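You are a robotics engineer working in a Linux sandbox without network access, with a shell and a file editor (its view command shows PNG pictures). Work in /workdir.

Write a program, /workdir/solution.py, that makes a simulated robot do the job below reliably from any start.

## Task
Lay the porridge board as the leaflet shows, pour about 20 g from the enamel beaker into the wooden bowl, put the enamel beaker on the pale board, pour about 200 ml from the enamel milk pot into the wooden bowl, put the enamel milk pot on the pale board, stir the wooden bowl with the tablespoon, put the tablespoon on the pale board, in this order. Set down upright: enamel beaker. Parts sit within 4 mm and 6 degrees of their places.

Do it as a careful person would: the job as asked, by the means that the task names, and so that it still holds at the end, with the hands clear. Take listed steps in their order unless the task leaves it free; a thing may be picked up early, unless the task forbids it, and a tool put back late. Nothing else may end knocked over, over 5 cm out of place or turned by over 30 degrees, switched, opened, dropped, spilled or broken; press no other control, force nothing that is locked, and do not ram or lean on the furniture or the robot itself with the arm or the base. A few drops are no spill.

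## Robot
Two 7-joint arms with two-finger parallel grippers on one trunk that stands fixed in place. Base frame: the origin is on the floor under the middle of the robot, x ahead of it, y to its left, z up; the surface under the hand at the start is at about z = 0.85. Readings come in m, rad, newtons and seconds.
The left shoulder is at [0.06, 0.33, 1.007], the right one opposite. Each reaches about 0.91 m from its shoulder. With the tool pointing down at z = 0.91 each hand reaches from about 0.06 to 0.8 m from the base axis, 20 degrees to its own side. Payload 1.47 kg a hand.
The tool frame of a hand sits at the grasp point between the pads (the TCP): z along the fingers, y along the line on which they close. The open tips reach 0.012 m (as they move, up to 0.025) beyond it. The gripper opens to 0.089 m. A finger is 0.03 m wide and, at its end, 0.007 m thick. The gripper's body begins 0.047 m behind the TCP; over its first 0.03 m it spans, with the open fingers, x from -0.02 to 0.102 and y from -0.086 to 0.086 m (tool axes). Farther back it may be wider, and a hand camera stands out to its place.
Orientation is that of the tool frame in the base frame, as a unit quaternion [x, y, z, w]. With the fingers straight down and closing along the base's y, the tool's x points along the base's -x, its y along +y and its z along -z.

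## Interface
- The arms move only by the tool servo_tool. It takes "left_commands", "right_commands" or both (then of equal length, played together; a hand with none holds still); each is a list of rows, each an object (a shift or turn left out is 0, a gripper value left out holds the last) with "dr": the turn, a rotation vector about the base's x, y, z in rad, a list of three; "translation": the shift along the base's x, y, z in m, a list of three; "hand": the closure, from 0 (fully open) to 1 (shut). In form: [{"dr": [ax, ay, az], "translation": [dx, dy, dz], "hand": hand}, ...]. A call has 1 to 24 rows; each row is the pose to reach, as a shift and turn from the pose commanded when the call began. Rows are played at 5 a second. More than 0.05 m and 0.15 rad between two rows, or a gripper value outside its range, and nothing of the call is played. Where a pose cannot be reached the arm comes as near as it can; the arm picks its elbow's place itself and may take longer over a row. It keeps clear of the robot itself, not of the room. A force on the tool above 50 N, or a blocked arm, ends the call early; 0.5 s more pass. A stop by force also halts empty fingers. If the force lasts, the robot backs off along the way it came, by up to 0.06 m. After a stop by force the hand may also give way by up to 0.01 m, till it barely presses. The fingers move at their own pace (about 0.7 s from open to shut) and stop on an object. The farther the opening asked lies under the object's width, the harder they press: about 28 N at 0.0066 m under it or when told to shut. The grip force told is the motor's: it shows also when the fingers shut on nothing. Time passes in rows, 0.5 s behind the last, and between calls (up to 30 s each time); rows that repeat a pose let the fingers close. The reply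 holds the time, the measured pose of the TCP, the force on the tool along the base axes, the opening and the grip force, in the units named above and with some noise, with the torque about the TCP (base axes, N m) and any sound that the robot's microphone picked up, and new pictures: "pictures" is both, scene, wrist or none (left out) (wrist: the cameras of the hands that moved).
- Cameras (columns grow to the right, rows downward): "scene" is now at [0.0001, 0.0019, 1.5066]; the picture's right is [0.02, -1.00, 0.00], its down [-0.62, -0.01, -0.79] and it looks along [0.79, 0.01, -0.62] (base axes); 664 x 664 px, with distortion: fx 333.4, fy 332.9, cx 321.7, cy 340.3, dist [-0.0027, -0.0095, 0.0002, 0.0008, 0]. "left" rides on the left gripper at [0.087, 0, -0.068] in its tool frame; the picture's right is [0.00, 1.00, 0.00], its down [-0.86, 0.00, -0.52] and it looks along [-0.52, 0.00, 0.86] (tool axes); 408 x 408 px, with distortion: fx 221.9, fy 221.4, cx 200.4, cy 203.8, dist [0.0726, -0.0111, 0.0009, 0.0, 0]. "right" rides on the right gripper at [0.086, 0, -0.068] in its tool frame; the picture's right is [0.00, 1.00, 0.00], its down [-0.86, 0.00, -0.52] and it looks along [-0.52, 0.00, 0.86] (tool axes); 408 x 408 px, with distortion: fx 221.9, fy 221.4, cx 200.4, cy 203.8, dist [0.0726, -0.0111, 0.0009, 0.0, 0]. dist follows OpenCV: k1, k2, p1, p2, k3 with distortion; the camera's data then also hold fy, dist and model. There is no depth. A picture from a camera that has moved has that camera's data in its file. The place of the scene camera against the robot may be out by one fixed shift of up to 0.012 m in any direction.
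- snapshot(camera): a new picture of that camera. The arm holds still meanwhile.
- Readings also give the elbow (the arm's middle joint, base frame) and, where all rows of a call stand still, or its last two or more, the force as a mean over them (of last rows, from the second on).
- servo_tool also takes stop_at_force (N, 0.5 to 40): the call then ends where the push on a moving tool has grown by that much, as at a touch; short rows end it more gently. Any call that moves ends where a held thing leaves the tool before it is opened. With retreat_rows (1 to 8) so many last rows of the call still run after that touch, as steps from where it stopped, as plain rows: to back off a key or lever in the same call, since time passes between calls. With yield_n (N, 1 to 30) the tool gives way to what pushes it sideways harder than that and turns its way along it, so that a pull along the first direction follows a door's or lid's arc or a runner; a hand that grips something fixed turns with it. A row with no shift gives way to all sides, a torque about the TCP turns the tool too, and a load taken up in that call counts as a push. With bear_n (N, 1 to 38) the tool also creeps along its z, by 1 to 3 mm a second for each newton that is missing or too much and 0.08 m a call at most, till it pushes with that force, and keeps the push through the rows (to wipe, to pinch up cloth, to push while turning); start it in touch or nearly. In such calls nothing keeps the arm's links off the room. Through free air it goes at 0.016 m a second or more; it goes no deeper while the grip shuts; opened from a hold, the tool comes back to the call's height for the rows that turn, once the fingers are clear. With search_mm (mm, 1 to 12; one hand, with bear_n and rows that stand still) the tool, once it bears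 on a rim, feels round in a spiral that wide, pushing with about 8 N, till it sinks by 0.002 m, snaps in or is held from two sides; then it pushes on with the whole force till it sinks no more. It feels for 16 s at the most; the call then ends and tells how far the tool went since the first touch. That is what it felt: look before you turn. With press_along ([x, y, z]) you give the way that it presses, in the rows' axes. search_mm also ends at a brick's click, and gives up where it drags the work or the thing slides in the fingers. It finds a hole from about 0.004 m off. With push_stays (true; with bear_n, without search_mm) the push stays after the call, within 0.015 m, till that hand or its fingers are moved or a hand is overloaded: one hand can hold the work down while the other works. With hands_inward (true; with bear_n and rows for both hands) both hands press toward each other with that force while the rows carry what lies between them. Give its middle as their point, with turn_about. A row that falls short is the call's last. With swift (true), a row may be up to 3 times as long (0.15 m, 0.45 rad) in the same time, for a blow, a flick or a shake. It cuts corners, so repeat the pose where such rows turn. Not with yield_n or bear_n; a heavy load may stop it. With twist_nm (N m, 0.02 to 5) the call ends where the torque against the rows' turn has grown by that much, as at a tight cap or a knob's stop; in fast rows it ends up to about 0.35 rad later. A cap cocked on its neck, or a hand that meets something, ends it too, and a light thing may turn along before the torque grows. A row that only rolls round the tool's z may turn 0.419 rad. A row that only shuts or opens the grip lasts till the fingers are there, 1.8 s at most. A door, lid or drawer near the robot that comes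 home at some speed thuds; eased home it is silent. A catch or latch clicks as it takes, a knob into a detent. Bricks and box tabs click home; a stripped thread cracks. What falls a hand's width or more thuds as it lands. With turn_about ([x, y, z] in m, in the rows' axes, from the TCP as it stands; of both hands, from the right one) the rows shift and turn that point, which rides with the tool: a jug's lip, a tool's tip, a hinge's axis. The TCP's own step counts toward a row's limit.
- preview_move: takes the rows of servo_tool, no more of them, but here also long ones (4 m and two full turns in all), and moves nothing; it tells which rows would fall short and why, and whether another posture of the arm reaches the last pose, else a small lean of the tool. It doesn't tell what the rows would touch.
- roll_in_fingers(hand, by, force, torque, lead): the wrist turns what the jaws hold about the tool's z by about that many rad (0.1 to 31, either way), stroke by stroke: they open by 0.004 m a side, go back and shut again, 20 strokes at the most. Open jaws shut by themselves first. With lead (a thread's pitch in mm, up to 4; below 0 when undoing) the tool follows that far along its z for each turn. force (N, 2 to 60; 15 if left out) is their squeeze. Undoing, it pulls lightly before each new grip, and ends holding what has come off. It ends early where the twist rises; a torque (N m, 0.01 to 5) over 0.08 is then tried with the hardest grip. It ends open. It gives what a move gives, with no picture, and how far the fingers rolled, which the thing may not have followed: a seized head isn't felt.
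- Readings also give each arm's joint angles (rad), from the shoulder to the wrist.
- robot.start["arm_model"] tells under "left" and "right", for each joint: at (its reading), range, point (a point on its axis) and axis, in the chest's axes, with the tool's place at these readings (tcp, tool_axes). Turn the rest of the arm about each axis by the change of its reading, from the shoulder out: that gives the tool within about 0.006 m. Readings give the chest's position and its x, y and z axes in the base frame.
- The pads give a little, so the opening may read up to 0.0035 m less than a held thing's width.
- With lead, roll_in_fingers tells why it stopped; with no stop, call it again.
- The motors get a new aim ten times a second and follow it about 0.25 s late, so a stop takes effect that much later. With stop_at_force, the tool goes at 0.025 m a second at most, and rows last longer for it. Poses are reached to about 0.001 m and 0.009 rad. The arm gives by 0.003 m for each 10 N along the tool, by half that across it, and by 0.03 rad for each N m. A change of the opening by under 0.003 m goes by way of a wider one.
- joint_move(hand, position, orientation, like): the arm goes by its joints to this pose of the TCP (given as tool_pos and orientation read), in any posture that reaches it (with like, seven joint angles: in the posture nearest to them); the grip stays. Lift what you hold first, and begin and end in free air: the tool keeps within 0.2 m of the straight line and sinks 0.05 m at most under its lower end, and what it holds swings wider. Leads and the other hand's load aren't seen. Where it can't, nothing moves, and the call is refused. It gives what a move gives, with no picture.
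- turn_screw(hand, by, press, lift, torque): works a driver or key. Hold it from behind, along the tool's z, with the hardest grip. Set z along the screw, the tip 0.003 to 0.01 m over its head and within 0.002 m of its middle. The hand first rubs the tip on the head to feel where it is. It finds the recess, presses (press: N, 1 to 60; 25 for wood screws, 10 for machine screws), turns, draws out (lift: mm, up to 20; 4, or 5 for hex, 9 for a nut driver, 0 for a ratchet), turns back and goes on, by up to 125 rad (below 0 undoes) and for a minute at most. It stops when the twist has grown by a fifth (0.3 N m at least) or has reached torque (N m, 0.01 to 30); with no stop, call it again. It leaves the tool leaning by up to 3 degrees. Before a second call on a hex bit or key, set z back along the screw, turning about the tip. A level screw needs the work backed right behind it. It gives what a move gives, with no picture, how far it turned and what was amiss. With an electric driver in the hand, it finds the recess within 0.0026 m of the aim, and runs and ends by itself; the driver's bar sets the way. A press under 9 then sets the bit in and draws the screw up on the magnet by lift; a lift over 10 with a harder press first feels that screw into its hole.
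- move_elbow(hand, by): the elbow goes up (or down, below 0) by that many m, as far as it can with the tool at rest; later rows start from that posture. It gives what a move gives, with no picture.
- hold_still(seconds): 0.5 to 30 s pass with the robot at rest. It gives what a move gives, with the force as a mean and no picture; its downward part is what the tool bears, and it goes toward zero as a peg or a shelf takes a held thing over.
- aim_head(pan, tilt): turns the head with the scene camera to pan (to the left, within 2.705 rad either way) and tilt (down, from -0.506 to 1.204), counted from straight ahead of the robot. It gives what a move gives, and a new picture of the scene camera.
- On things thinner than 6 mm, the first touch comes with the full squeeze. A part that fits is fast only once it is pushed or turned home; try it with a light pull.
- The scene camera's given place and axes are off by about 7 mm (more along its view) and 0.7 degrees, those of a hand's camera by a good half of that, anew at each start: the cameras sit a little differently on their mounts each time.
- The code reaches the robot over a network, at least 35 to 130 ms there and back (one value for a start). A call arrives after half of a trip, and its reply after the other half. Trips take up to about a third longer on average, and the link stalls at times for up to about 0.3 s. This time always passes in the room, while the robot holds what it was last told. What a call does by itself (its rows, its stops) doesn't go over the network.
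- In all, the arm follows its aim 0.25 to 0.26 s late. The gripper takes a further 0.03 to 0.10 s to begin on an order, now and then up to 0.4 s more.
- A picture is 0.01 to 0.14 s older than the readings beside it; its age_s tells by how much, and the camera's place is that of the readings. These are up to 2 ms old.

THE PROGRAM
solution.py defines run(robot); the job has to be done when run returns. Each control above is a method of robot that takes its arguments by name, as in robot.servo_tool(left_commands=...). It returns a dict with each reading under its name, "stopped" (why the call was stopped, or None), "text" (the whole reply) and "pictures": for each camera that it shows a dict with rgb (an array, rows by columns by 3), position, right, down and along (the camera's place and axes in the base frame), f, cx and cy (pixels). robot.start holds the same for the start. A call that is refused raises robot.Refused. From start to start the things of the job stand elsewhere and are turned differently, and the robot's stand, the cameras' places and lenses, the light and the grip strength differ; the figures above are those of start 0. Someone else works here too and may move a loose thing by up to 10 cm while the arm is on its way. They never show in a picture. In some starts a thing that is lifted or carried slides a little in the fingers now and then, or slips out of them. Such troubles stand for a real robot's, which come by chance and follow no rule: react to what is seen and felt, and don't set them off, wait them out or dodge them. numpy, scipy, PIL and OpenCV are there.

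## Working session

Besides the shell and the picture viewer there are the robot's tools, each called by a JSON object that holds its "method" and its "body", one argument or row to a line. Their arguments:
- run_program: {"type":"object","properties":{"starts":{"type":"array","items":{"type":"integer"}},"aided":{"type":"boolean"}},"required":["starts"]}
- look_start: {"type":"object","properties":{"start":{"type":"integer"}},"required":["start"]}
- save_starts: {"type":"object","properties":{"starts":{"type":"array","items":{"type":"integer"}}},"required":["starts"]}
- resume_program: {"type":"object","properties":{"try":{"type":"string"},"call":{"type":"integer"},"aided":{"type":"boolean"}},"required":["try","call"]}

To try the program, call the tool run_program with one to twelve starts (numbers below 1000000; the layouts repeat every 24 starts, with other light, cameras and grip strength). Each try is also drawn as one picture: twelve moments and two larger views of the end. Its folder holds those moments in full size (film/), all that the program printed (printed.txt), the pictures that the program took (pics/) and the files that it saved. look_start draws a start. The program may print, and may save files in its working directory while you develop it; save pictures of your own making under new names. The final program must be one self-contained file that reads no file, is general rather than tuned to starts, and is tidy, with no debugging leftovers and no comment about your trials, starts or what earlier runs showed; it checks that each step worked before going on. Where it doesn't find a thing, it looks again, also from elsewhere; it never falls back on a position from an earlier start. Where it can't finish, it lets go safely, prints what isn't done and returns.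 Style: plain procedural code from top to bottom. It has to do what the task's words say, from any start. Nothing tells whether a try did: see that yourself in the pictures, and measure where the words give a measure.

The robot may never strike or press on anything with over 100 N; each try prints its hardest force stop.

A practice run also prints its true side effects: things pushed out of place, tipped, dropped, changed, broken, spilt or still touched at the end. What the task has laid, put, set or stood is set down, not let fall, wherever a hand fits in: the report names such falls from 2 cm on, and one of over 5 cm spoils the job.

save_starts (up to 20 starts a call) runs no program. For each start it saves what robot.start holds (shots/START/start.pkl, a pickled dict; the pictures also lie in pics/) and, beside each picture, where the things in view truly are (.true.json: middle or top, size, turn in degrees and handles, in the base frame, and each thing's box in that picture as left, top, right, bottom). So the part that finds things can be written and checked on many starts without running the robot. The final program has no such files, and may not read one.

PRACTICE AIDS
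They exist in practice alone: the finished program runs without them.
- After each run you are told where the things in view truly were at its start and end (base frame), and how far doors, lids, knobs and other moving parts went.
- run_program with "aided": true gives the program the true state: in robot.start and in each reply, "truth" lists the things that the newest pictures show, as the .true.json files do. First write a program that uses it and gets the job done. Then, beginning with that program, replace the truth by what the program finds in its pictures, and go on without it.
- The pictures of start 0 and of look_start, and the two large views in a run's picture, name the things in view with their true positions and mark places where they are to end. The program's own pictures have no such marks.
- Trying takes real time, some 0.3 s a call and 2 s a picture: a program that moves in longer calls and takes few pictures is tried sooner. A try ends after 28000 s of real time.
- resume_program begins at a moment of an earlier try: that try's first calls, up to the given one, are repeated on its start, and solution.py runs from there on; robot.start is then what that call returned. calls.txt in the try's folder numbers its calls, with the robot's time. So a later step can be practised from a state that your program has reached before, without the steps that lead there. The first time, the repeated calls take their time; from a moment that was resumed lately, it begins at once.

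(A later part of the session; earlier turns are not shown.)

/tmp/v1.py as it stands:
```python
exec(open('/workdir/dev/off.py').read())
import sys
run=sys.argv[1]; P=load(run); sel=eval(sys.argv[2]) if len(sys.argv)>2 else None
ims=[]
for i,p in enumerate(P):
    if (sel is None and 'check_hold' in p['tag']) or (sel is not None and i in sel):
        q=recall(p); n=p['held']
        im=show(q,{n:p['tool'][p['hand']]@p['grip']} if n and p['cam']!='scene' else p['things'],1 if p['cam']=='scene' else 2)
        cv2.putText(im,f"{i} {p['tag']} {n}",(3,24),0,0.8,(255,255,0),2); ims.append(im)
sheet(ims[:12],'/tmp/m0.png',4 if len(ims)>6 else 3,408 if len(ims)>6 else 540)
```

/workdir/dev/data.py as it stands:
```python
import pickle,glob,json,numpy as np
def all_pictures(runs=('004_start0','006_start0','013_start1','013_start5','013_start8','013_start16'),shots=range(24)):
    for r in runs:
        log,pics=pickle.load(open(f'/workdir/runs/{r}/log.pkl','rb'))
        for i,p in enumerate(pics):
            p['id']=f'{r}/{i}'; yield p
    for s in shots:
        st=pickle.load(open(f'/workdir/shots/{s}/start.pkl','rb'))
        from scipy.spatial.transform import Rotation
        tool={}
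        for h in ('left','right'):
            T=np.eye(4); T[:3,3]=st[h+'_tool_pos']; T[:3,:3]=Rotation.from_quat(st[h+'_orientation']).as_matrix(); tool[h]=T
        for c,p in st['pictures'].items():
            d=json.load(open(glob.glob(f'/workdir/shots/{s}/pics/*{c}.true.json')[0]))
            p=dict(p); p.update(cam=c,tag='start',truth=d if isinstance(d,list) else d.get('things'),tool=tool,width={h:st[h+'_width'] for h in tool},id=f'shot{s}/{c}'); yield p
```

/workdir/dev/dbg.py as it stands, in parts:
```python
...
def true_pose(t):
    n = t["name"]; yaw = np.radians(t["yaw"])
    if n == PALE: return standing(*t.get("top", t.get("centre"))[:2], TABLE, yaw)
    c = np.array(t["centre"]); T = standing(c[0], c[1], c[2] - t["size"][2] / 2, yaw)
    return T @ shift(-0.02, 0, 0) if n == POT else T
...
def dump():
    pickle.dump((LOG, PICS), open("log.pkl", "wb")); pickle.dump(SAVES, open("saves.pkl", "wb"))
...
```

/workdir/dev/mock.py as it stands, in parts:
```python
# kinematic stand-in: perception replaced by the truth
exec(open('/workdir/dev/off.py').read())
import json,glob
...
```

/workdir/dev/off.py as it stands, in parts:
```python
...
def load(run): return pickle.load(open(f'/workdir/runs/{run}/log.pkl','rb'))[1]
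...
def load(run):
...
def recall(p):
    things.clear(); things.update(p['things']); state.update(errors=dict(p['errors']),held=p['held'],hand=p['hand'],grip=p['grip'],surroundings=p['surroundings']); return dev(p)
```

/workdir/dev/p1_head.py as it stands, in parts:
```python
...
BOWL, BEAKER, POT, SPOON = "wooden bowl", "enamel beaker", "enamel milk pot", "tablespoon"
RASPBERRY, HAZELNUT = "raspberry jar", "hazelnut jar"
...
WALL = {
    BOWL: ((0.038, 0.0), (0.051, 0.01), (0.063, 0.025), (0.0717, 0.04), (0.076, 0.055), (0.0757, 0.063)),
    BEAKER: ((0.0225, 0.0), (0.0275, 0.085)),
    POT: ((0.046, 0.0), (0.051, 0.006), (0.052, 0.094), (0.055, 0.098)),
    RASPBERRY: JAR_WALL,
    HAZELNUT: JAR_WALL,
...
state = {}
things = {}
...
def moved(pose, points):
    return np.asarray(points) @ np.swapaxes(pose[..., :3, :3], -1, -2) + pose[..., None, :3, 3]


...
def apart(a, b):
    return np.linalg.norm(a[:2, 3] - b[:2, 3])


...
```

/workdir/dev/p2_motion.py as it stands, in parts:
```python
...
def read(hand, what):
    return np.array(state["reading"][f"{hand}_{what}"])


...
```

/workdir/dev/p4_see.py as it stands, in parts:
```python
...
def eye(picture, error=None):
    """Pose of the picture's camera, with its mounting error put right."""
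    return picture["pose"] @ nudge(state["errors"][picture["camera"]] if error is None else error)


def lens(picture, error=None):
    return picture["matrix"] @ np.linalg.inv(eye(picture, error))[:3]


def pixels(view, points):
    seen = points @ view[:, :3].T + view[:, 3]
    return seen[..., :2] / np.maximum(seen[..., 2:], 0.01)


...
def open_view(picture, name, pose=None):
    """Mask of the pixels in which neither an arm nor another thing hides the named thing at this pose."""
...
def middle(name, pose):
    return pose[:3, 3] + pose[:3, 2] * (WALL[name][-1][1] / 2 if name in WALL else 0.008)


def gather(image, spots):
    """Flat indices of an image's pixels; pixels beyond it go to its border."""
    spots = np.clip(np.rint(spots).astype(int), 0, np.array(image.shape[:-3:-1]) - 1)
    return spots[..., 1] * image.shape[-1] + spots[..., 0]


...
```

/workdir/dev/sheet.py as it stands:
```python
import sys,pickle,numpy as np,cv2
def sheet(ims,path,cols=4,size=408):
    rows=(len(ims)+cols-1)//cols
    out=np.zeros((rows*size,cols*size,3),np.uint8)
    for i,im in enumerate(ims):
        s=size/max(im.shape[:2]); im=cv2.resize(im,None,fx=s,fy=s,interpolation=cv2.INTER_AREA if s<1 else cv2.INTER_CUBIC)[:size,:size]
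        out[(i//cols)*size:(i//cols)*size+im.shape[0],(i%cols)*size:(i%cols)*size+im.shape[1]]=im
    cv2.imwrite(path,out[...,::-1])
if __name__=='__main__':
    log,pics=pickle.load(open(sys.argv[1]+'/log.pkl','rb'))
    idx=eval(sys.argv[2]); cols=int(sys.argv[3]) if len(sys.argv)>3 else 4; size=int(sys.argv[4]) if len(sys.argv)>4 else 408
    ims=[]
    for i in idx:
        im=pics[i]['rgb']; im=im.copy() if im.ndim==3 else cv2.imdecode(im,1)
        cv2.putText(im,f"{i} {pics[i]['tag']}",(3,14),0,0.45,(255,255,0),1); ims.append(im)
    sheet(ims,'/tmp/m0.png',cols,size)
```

```bash
cd /workdir; grep -n "picture\|rated haz\|in recess" runs/014_start1/printed.txt | sed -n '28,90p' | cut -c1-150 | grep -v scene; cat > /tmp/v3.py <<'E'
exec(open('/workdir/dev/off.py').read())
import sys
run=sys.argv[1]; P=load(run); sel=eval(sys.argv[2]); n=sys.argv[3]; n={'H':HAZELNUT,'R':RASPBERRY,'B':BOWL,'P':POT,'K':BEAKER,'S':SPOON}[n]
half=int(sys.argv[4]) if len(sys.argv)>4 else 50
ims=[]
for i in sel:
    p=P[i]; q=recall(p); t=[t for t in p['truth'] or () if t['name']==n]
    c=pixels(lens(q),np.array(t[0]['centre']) if t else middle(n,things[n])); 
    im=cv2.getRectSubPix(np.clip(q['rgb'],0,255).astype(np.uint8),(2*half,2*half),tuple(map(float,c))); im=cv2.resize(im,(400,400),interpolation=cv2.INTER_CUBIC)
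    cv2.putText(im,f"{i} {p['tag']} tilt {t[0]['tilt'] if t else ''}",(3,20),0,0.6,(255,255,0),2); ims.append(im)
sheet(ims,'/tmp/m0.png',4,400)
E
python3 /tmp/v3.py 014_start1 "[30,31,32,35,36,38,39,40,59,60,27,28]" H 70
```

```text
100:[60 108|230]    picture 22 left 60 look
103:[62 112|238]    picture 23 left 62 grasp
106:[68 119|248]    picture 24 left 68 check_hold
111:[71 124|264]    picture 26 left 71 check_hold
129:[79 150|318]    picture 27 left 79 look
132:[81 153|324]    picture 28 left 81 look
133:[81 153|324] in recess? raspberry jar [ 0.0006  0.     -0.0009] 1.0304921893056327 | err mm [-0.5 -0.2 -0.9] yaw -44/152 tilt 1.0/0
141:[86 164|341]    picture 30 left 86 look
142:[86 164|342]    rated hazelnut jar 0.97 [0.6779 0.0452 0.876 ] 1 0
144:[88 167|349]    picture 31 left 88 grasp
145:[88 167|349]    rated hazelnut jar 0.96 [0.6769 0.0452 0.876 ] 1 0
147:[94 174|359]    picture 32 left 94 check_hold
152:[97 180|375]    picture 34 left 97 check_hold
158:[104 190|392]    picture 35 left 104 look
159:[104 190|392]    rated hazelnut jar 0.94 [ 0.462  -0.0673  0.883 ] 105 0
161:[106 194|398]    picture 36 left 106 look
162:[106 194|398] in recess? hazelnut jar [0.0062 0.001  0.001 ] 2.7396122692780103 | err mm [-0.4 -6.1 -5.1] yaw 105/-63 tilt 2.7/19
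168:[111 205|421]    picture 38 right 111 look
169:[111 205|421]    rated hazelnut jar 0.96 [ 0.4625 -0.0664  0.883 ] 105 0
171:[113 208|428]    picture 39 right 113 grasp
173:[113 208|428]    rated hazelnut jar 0.81 [ 0.4612 -0.067   0.883 ] 105 0
175:[119 215|442]    picture 40 right 119 check_hold
180:[122 218|451]    picture 42 right 122 check_hold
186:[129 226|465]    picture 43 right 129 look
187:[129 226|465]    rated hazelnut jar 0.87 [ 0.459 -0.064  0.883] 105 0
189:[131 228|471]    picture 44 right 131 look
190:[131 228|471] in recess? hazelnut jar [-0.0006 -0.0009  0.0039] 6.618424982499196 | err mm [-4.1 -2.5 -2.3] yaw 105/-69 tilt 6.6/21
196:[136 239|490]    picture 46 right 136 look
197:[136 239|491]    rated hazelnut jar 0.82 [ 0.4618 -0.0603  0.883 ] 105 0
199:[138 242|497]    picture 47 right 138 grasp
201:[138 242|497]    rated hazelnut jar 0.81 [ 0.459  -0.0645  0.883 ] 105 0
203:[144 248|508]    picture 48 right 144 check_hold
207:[147 251|517]    picture 50 right 147 check_hold
213:[154 259|530]    picture 51 right 154 look
214:[154 259|530]    rated hazelnut jar 0.88 [ 0.4589 -0.0644  0.883 ] 105 0
216:[156 262|536]    picture 52 right 156 look
217:[156 262|536] in recess? hazelnut jar [-0.0009 -0.001   0.0046] 7.494515675416255 | err mm [-4.2 -2.7 -1.6] yaw 105/-68 tilt 7.5/20
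223:[161 271|553]    picture 54 right 161 look
224:[161 271|553]    rated hazelnut jar 0.84 [ 0.4613 -0.0607  0.883 ] 105 0
226:[163 274|560]    picture 55 right 163 grasp
228:[163 274|560]    rated hazelnut jar 0.8 [ 0.4587 -0.0649  0.883 ] 105 0
230:[169 281|571]    picture 56 right 169 check_hold
235:[172 284|581]    picture 58 right 172 check_hold
241:[179 292|594]    picture 59 right 179 look
242:[179 292|594]    rated hazelnut jar 0.85 [ 0.4613 -0.0603  0.883 ] 105 0
244:[181 294|599]    picture 60 right 181 look
245:[181 294|599] in recess? hazelnut jar [ 0.0001 -0.0022  0.0012] 0.6335205070863437 | err mm [-2.1 -0.8 -4.8] yaw 105/-69 tilt 0.6/20
251:[186 304|618]    picture 62 left 186 look
254:[188 309|626]    picture 63 left 188 grasp
257:[194 316|644]    picture 64 left 194 check_hold
262:[198 325|687]    picture 66 left 198 check_hold
```

View /tmp/m0.png

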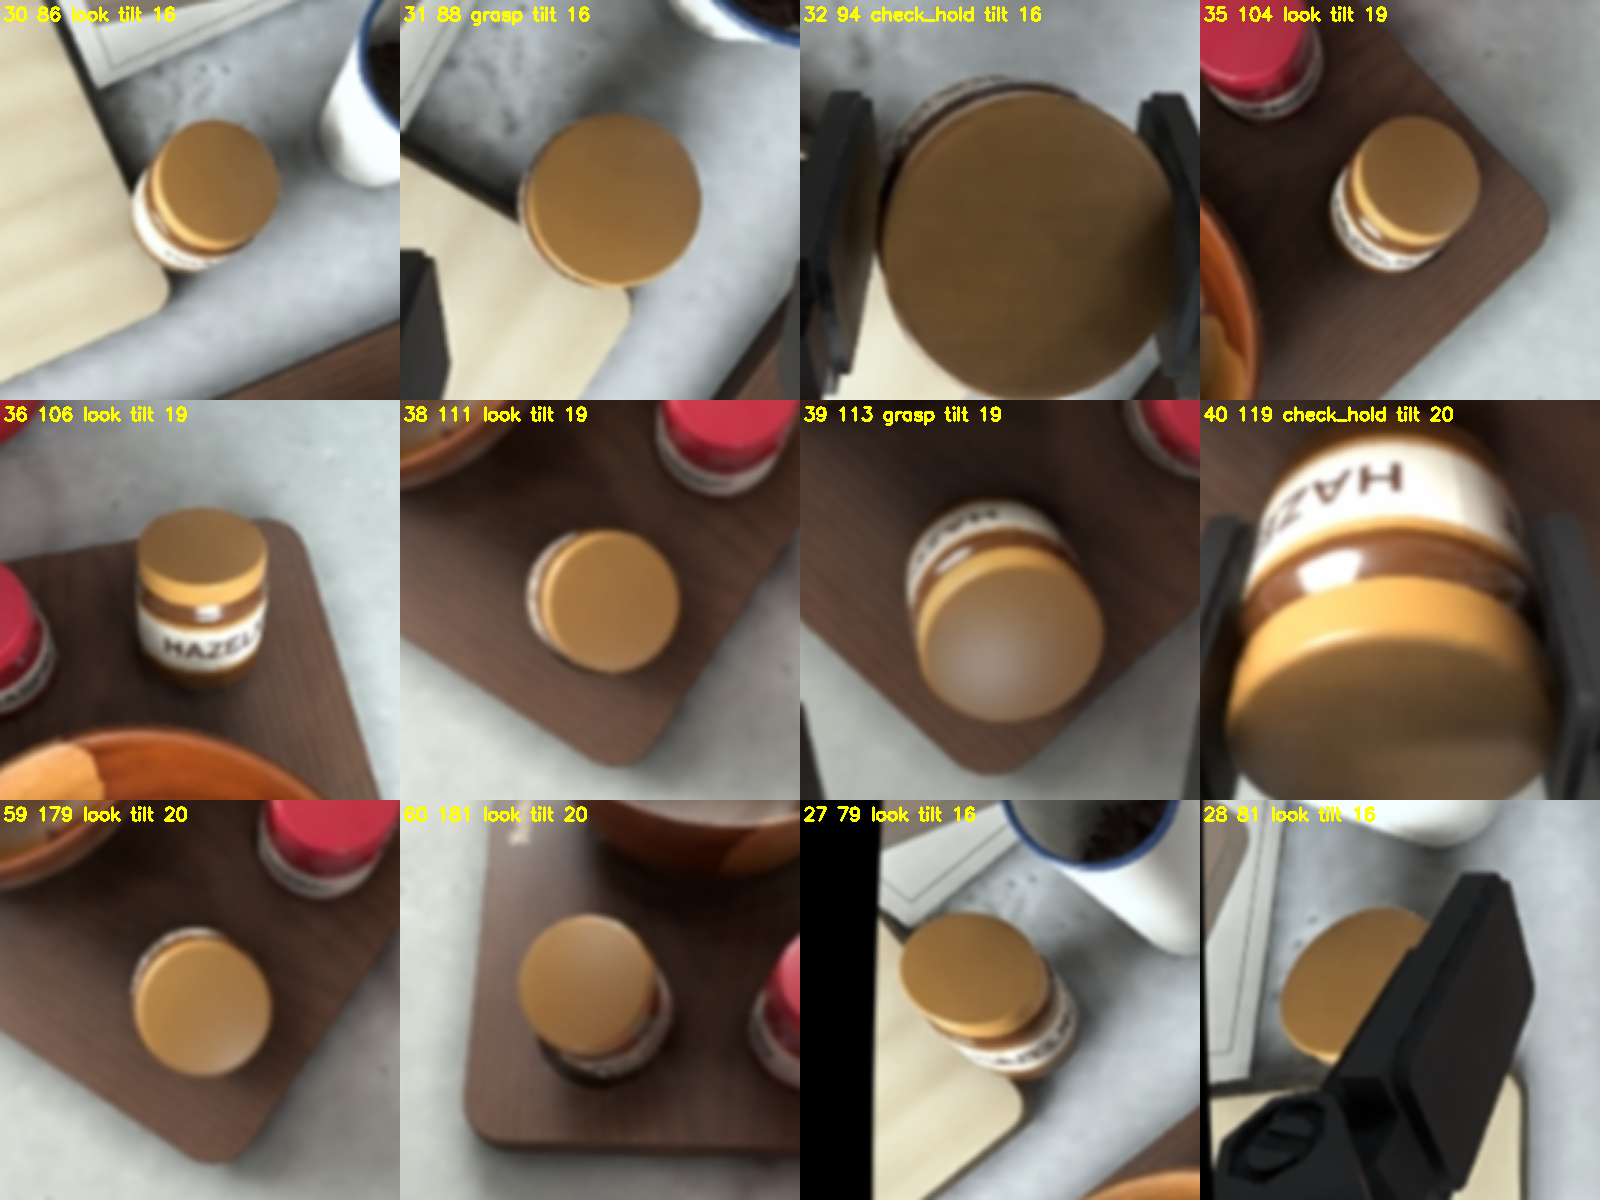

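```bash
cd /workdir; cat > /tmp/h1.py <<'E'
exec(open('/workdir/dev/off.py').read())
# mean colour over (r,z) of the near arc and far arc, and mean gradient
res={}
for run in ('014_start0','014_start1','014_start23','014_start5'):
    P=load(run); E=P[-1]['errors']
    for i,p in enumerate(P):
        if p['cam']=='scene' or not p['truth']: continue
        q=None
        for t in p['truth']:
            n=t['name']
            if n not in WALL or t['tilt']>0 or 'centre' not in t: continue
            if q is None: q=recall(p); state['errors']=E; q['log']=np.log(np.maximum(q['rgb'],0)+8)
            T=true_pose(t); T[2,3]=t['foot_top_z'][0]
            if n in p['things'] and apart(p['things'][n],T)<0.002 and n!=p['held']: T[:2,3]=0.5*(T[:2,3]+p['things'][n][:2,3])
            v=lens(q)@T; c=pixels(v,middle(n,np.eye(4)))
            if v[2,3]<0.03 or v[2,3]>0.36 or (np.abs(c-204)>170).any(): continue
            mask=open_view(q,n,T)
            place=moved(np.linalg.inv(T),[eye(q)[:3,3]])[0]; az=np.arctan2(place[1],place[0])
            R0,H=WALL[n][-1]; R0=max(w[0] for w in WALL[n])
            rs=np.arange(R0-(0.045 if n==BOWL else 0.012),R0+0.005,0.00025); zs=np.arange(-0.004,H+0.006,0.00025)
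            r,z=np.meshgrid(rs,zs)
            for arc,angles in (('near',np.radians(np.arange(-70,71,10))),('far',np.radians(np.arange(110,251,10)))):
                acc=res.setdefault((n,arc),[np.zeros(r.shape),np.zeros(r.shape),rs,zs,0]); acc[4]+=1
                for a in angles+az:
                    pts=np.stack([r*np.cos(a),r*np.sin(a),z],-1); s=pixels(v,pts); tg=pixels(v,pts+1e-4*np.array([-np.sin(a),np.cos(a),0]))-s; tg/=np.linalg.norm(tg,axis=-1,keepdims=True); nr=tg[...,::-1]*(1,-1)
                    f=lambda s: cv2.remap(q['rgb'],np.float32(s[...,0]),np.float32(s[...,1]),cv2.INTER_LINEAR)
                    g=np.linalg.norm(f(s+0.5*nr)-f(s-0.5*nr),axis=-1); ok=mask.ravel()[gather(mask,s)]
                    acc[0]+=np.minimum(g,40)*ok; acc[1]+=ok
pickle.dump(res,open('/tmp/h1.pkl','wb'))
ims=[]
for n in (HAZELNUT,RASPBERRY,BEAKER,POT,BOWL):
    for arc in ('near','far'):
        a,w,rs,zs,c=res[n,arc]; m=a/np.maximum(w,1); im=cv2.applyColorMap(np.uint8(255*m/m.max())[::-1],cv2.COLORMAP_TURBO)[...,::-1]
        im=cv2.resize(im,None,fx=2,fy=2,interpolation=cv2.INTER_NEAREST)
        for rr,zz in WALL[n]: cv2.circle(im,(int((rr-rs[0])/0.000125),int((zs[-1]-zz)/0.000125)),3,(255,255,255),1)
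        pk=(m==cv2.dilate(m,np.ones((11,11))))&(m>0.45*m.max())
        print(n,arc,c,[(round(rs[j]*1000,1),round(zs[i]*1000,1),round(m[i,j],1)) for i,j in zip(*np.nonzero(pk))][:14])
        ims.append(np.pad(im,((900-im.shape[0],0),(4,4),(0,0))))
cv2.imwrite('/tmp/m0.png',np.hstack(ims)[...,::-1])
E
python3 /tmp/h1.py | sed 's/np.float64//g'
```

```text
Traceback (most recent call last):
  File "/tmp/h1.py", line 12, in <module>
    if q is None: q=recall(p); state['errors']=E; q['log']=np.log(np.maximum(q['rgb'],0)+8)
                    ~~~~~~^^^
  File "<string>", line 55, in recall
  File "<string>", line 13, in dev
AttributeError: 'float' object has no attribute 'start'
```

View /tmp/m0.png

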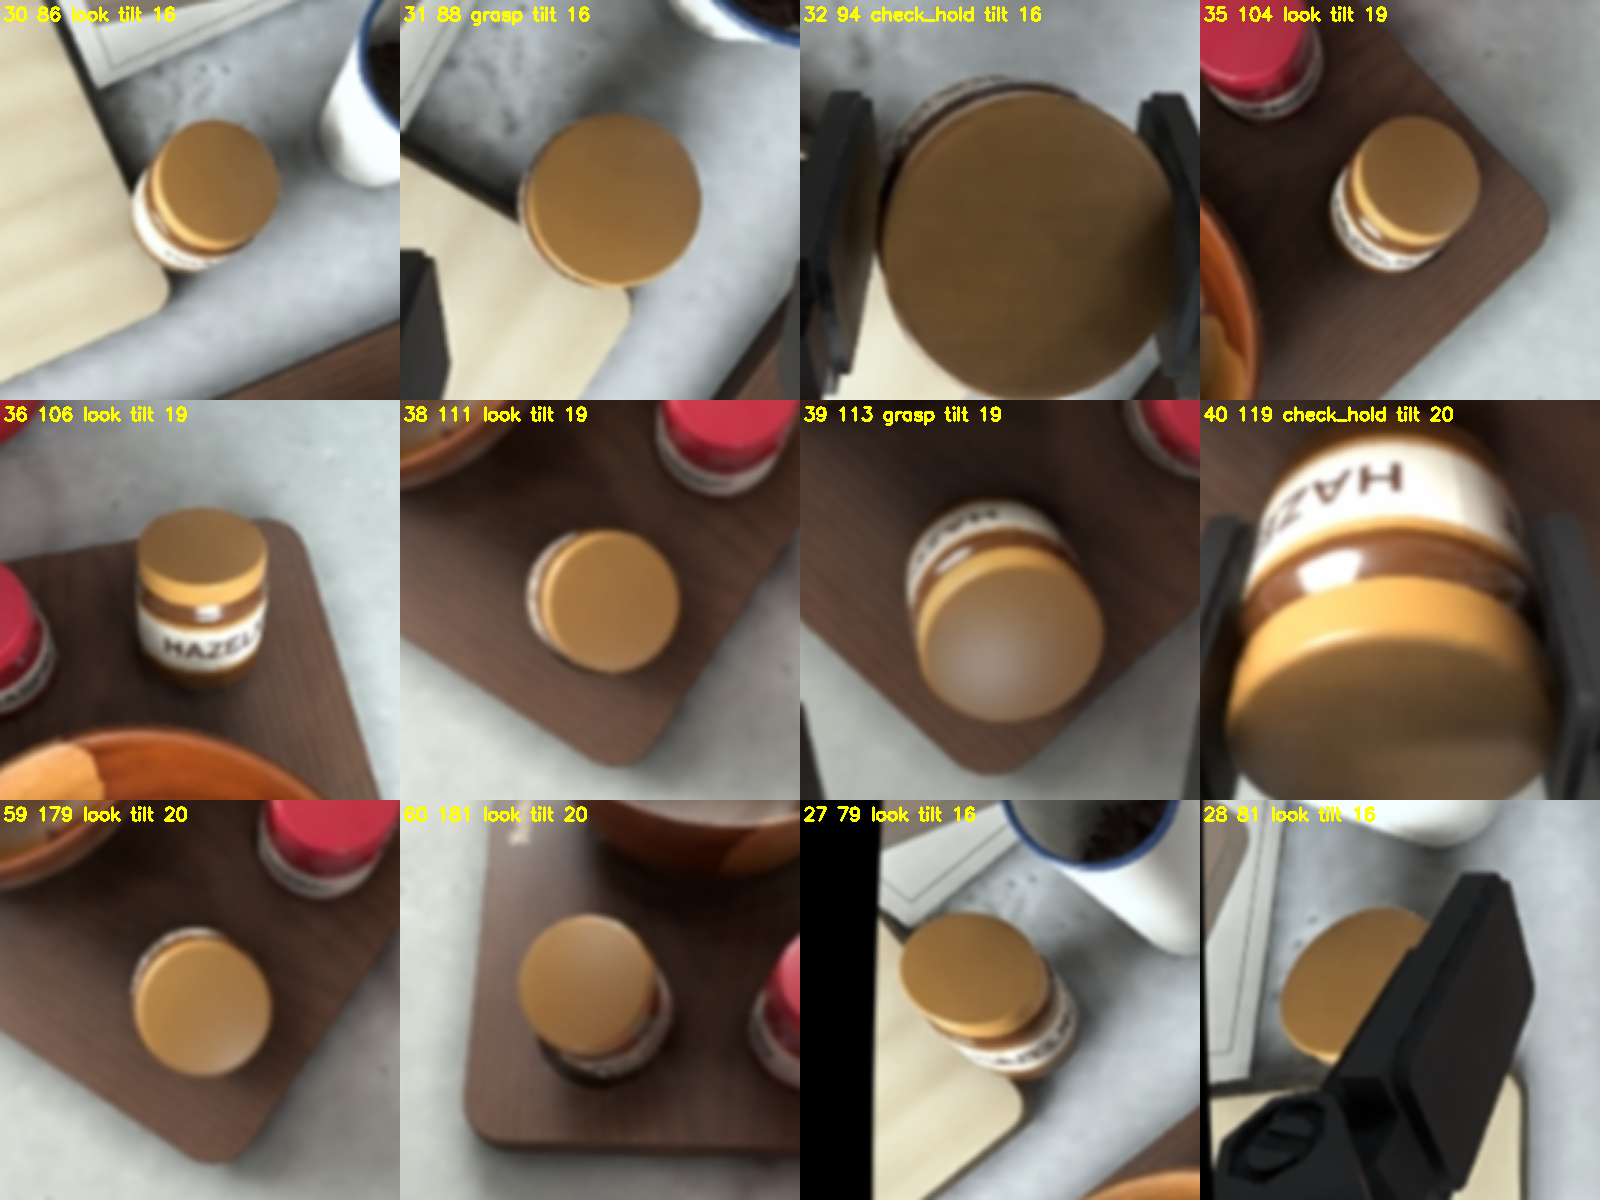

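```bash
cd /workdir; sed -i 's/R0/RR/g' /tmp/h1.py; python3 /tmp/h1.py | sed 's/np.float64//g'
```

```text
hazelnut jar near 40 [((12.0), (0.5), (13.2)), ((24.8), (14.5), (24.3)), ((23.3), (33.0), (27.5)), ((22.8), (44.3), (24.2)), ((22.5), (53.5), (23.2))]
hazelnut jar far 40 [((22.3), (52.5), (27.2))]
raspberry jar near 65 [((24.5), (13.8), (26.4)), ((25.0), (28.0), (21.7)), ((23.3), (30.8), (27.2)), ((22.5), (43.5), (19.9)), ((23.0), (52.8), (23.1))]
raspberry jar far 65 [((22.3), (52.0), (29.8))]
enamel beaker near 55 [((23.5), (2.5), (23.0)), ((25.0), (12.0), (20.8)), ((25.0), (14.0), (20.8)), ((28.5), (85.3), (34.9))]
enamel beaker far 55 [((28.8), (83.3), (32.5)), ((28.0), (87.0), (34.1))]
enamel milk pot near 46 [((51.0), (5.0), (15.7)), ((50.8), (85.8), (20.1)), ((50.0), (92.8), (23.1)), ((55.0), (97.8), (32.1))]
enamel milk pot far 46 [((54.0), (100.3), (34.2))]
wooden bowl near 91 [((75.0), (51.3), (23.3)), ((74.0), (61.5), (28.3))]
wooden bowl far 91 [((75.8), (62.0), (30.4))]
```

View /tmp/m0.png

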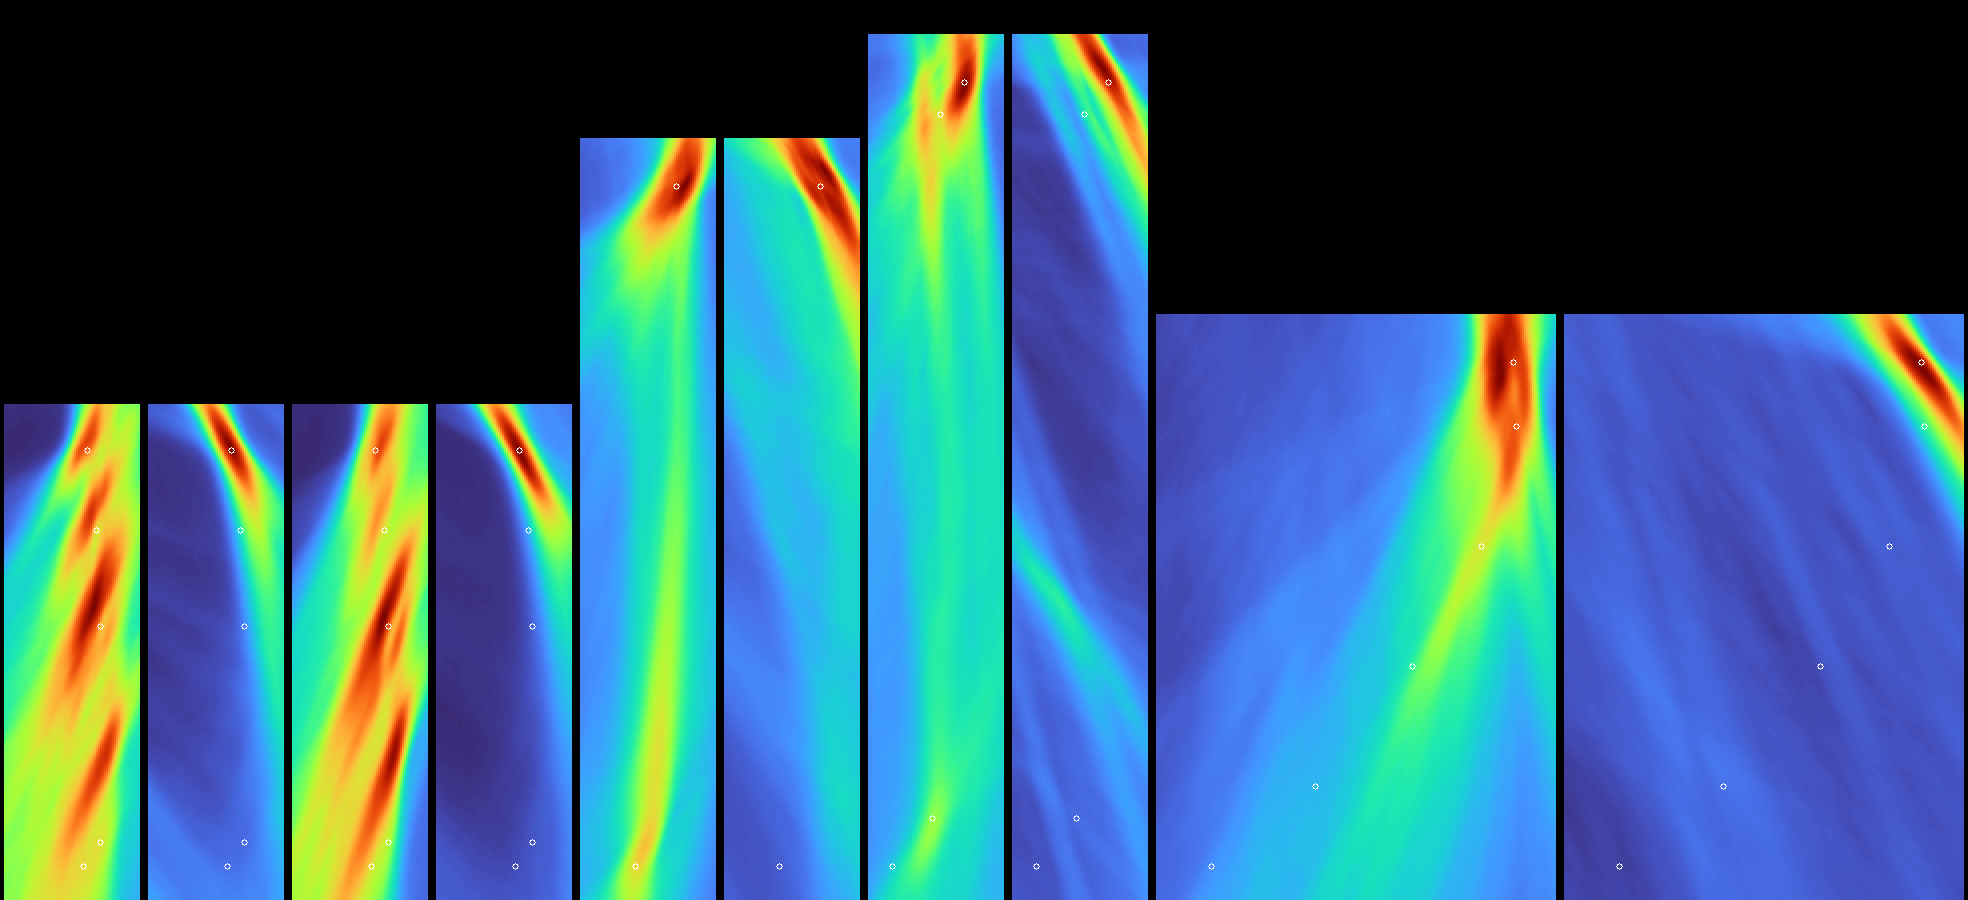

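```bash
cd /workdir; python3 /tmp/v3.py 014_start5 "[0,4,5,6,10,45,46,47,50,51,53,54]" R 50; cp /tmp/m0.png /tmp/m1.png; python3 /tmp/v1.py 014_start1 "[64,66,68,73,77,82,84,86,91,103,105,107]"
```

```text
(no output)
```

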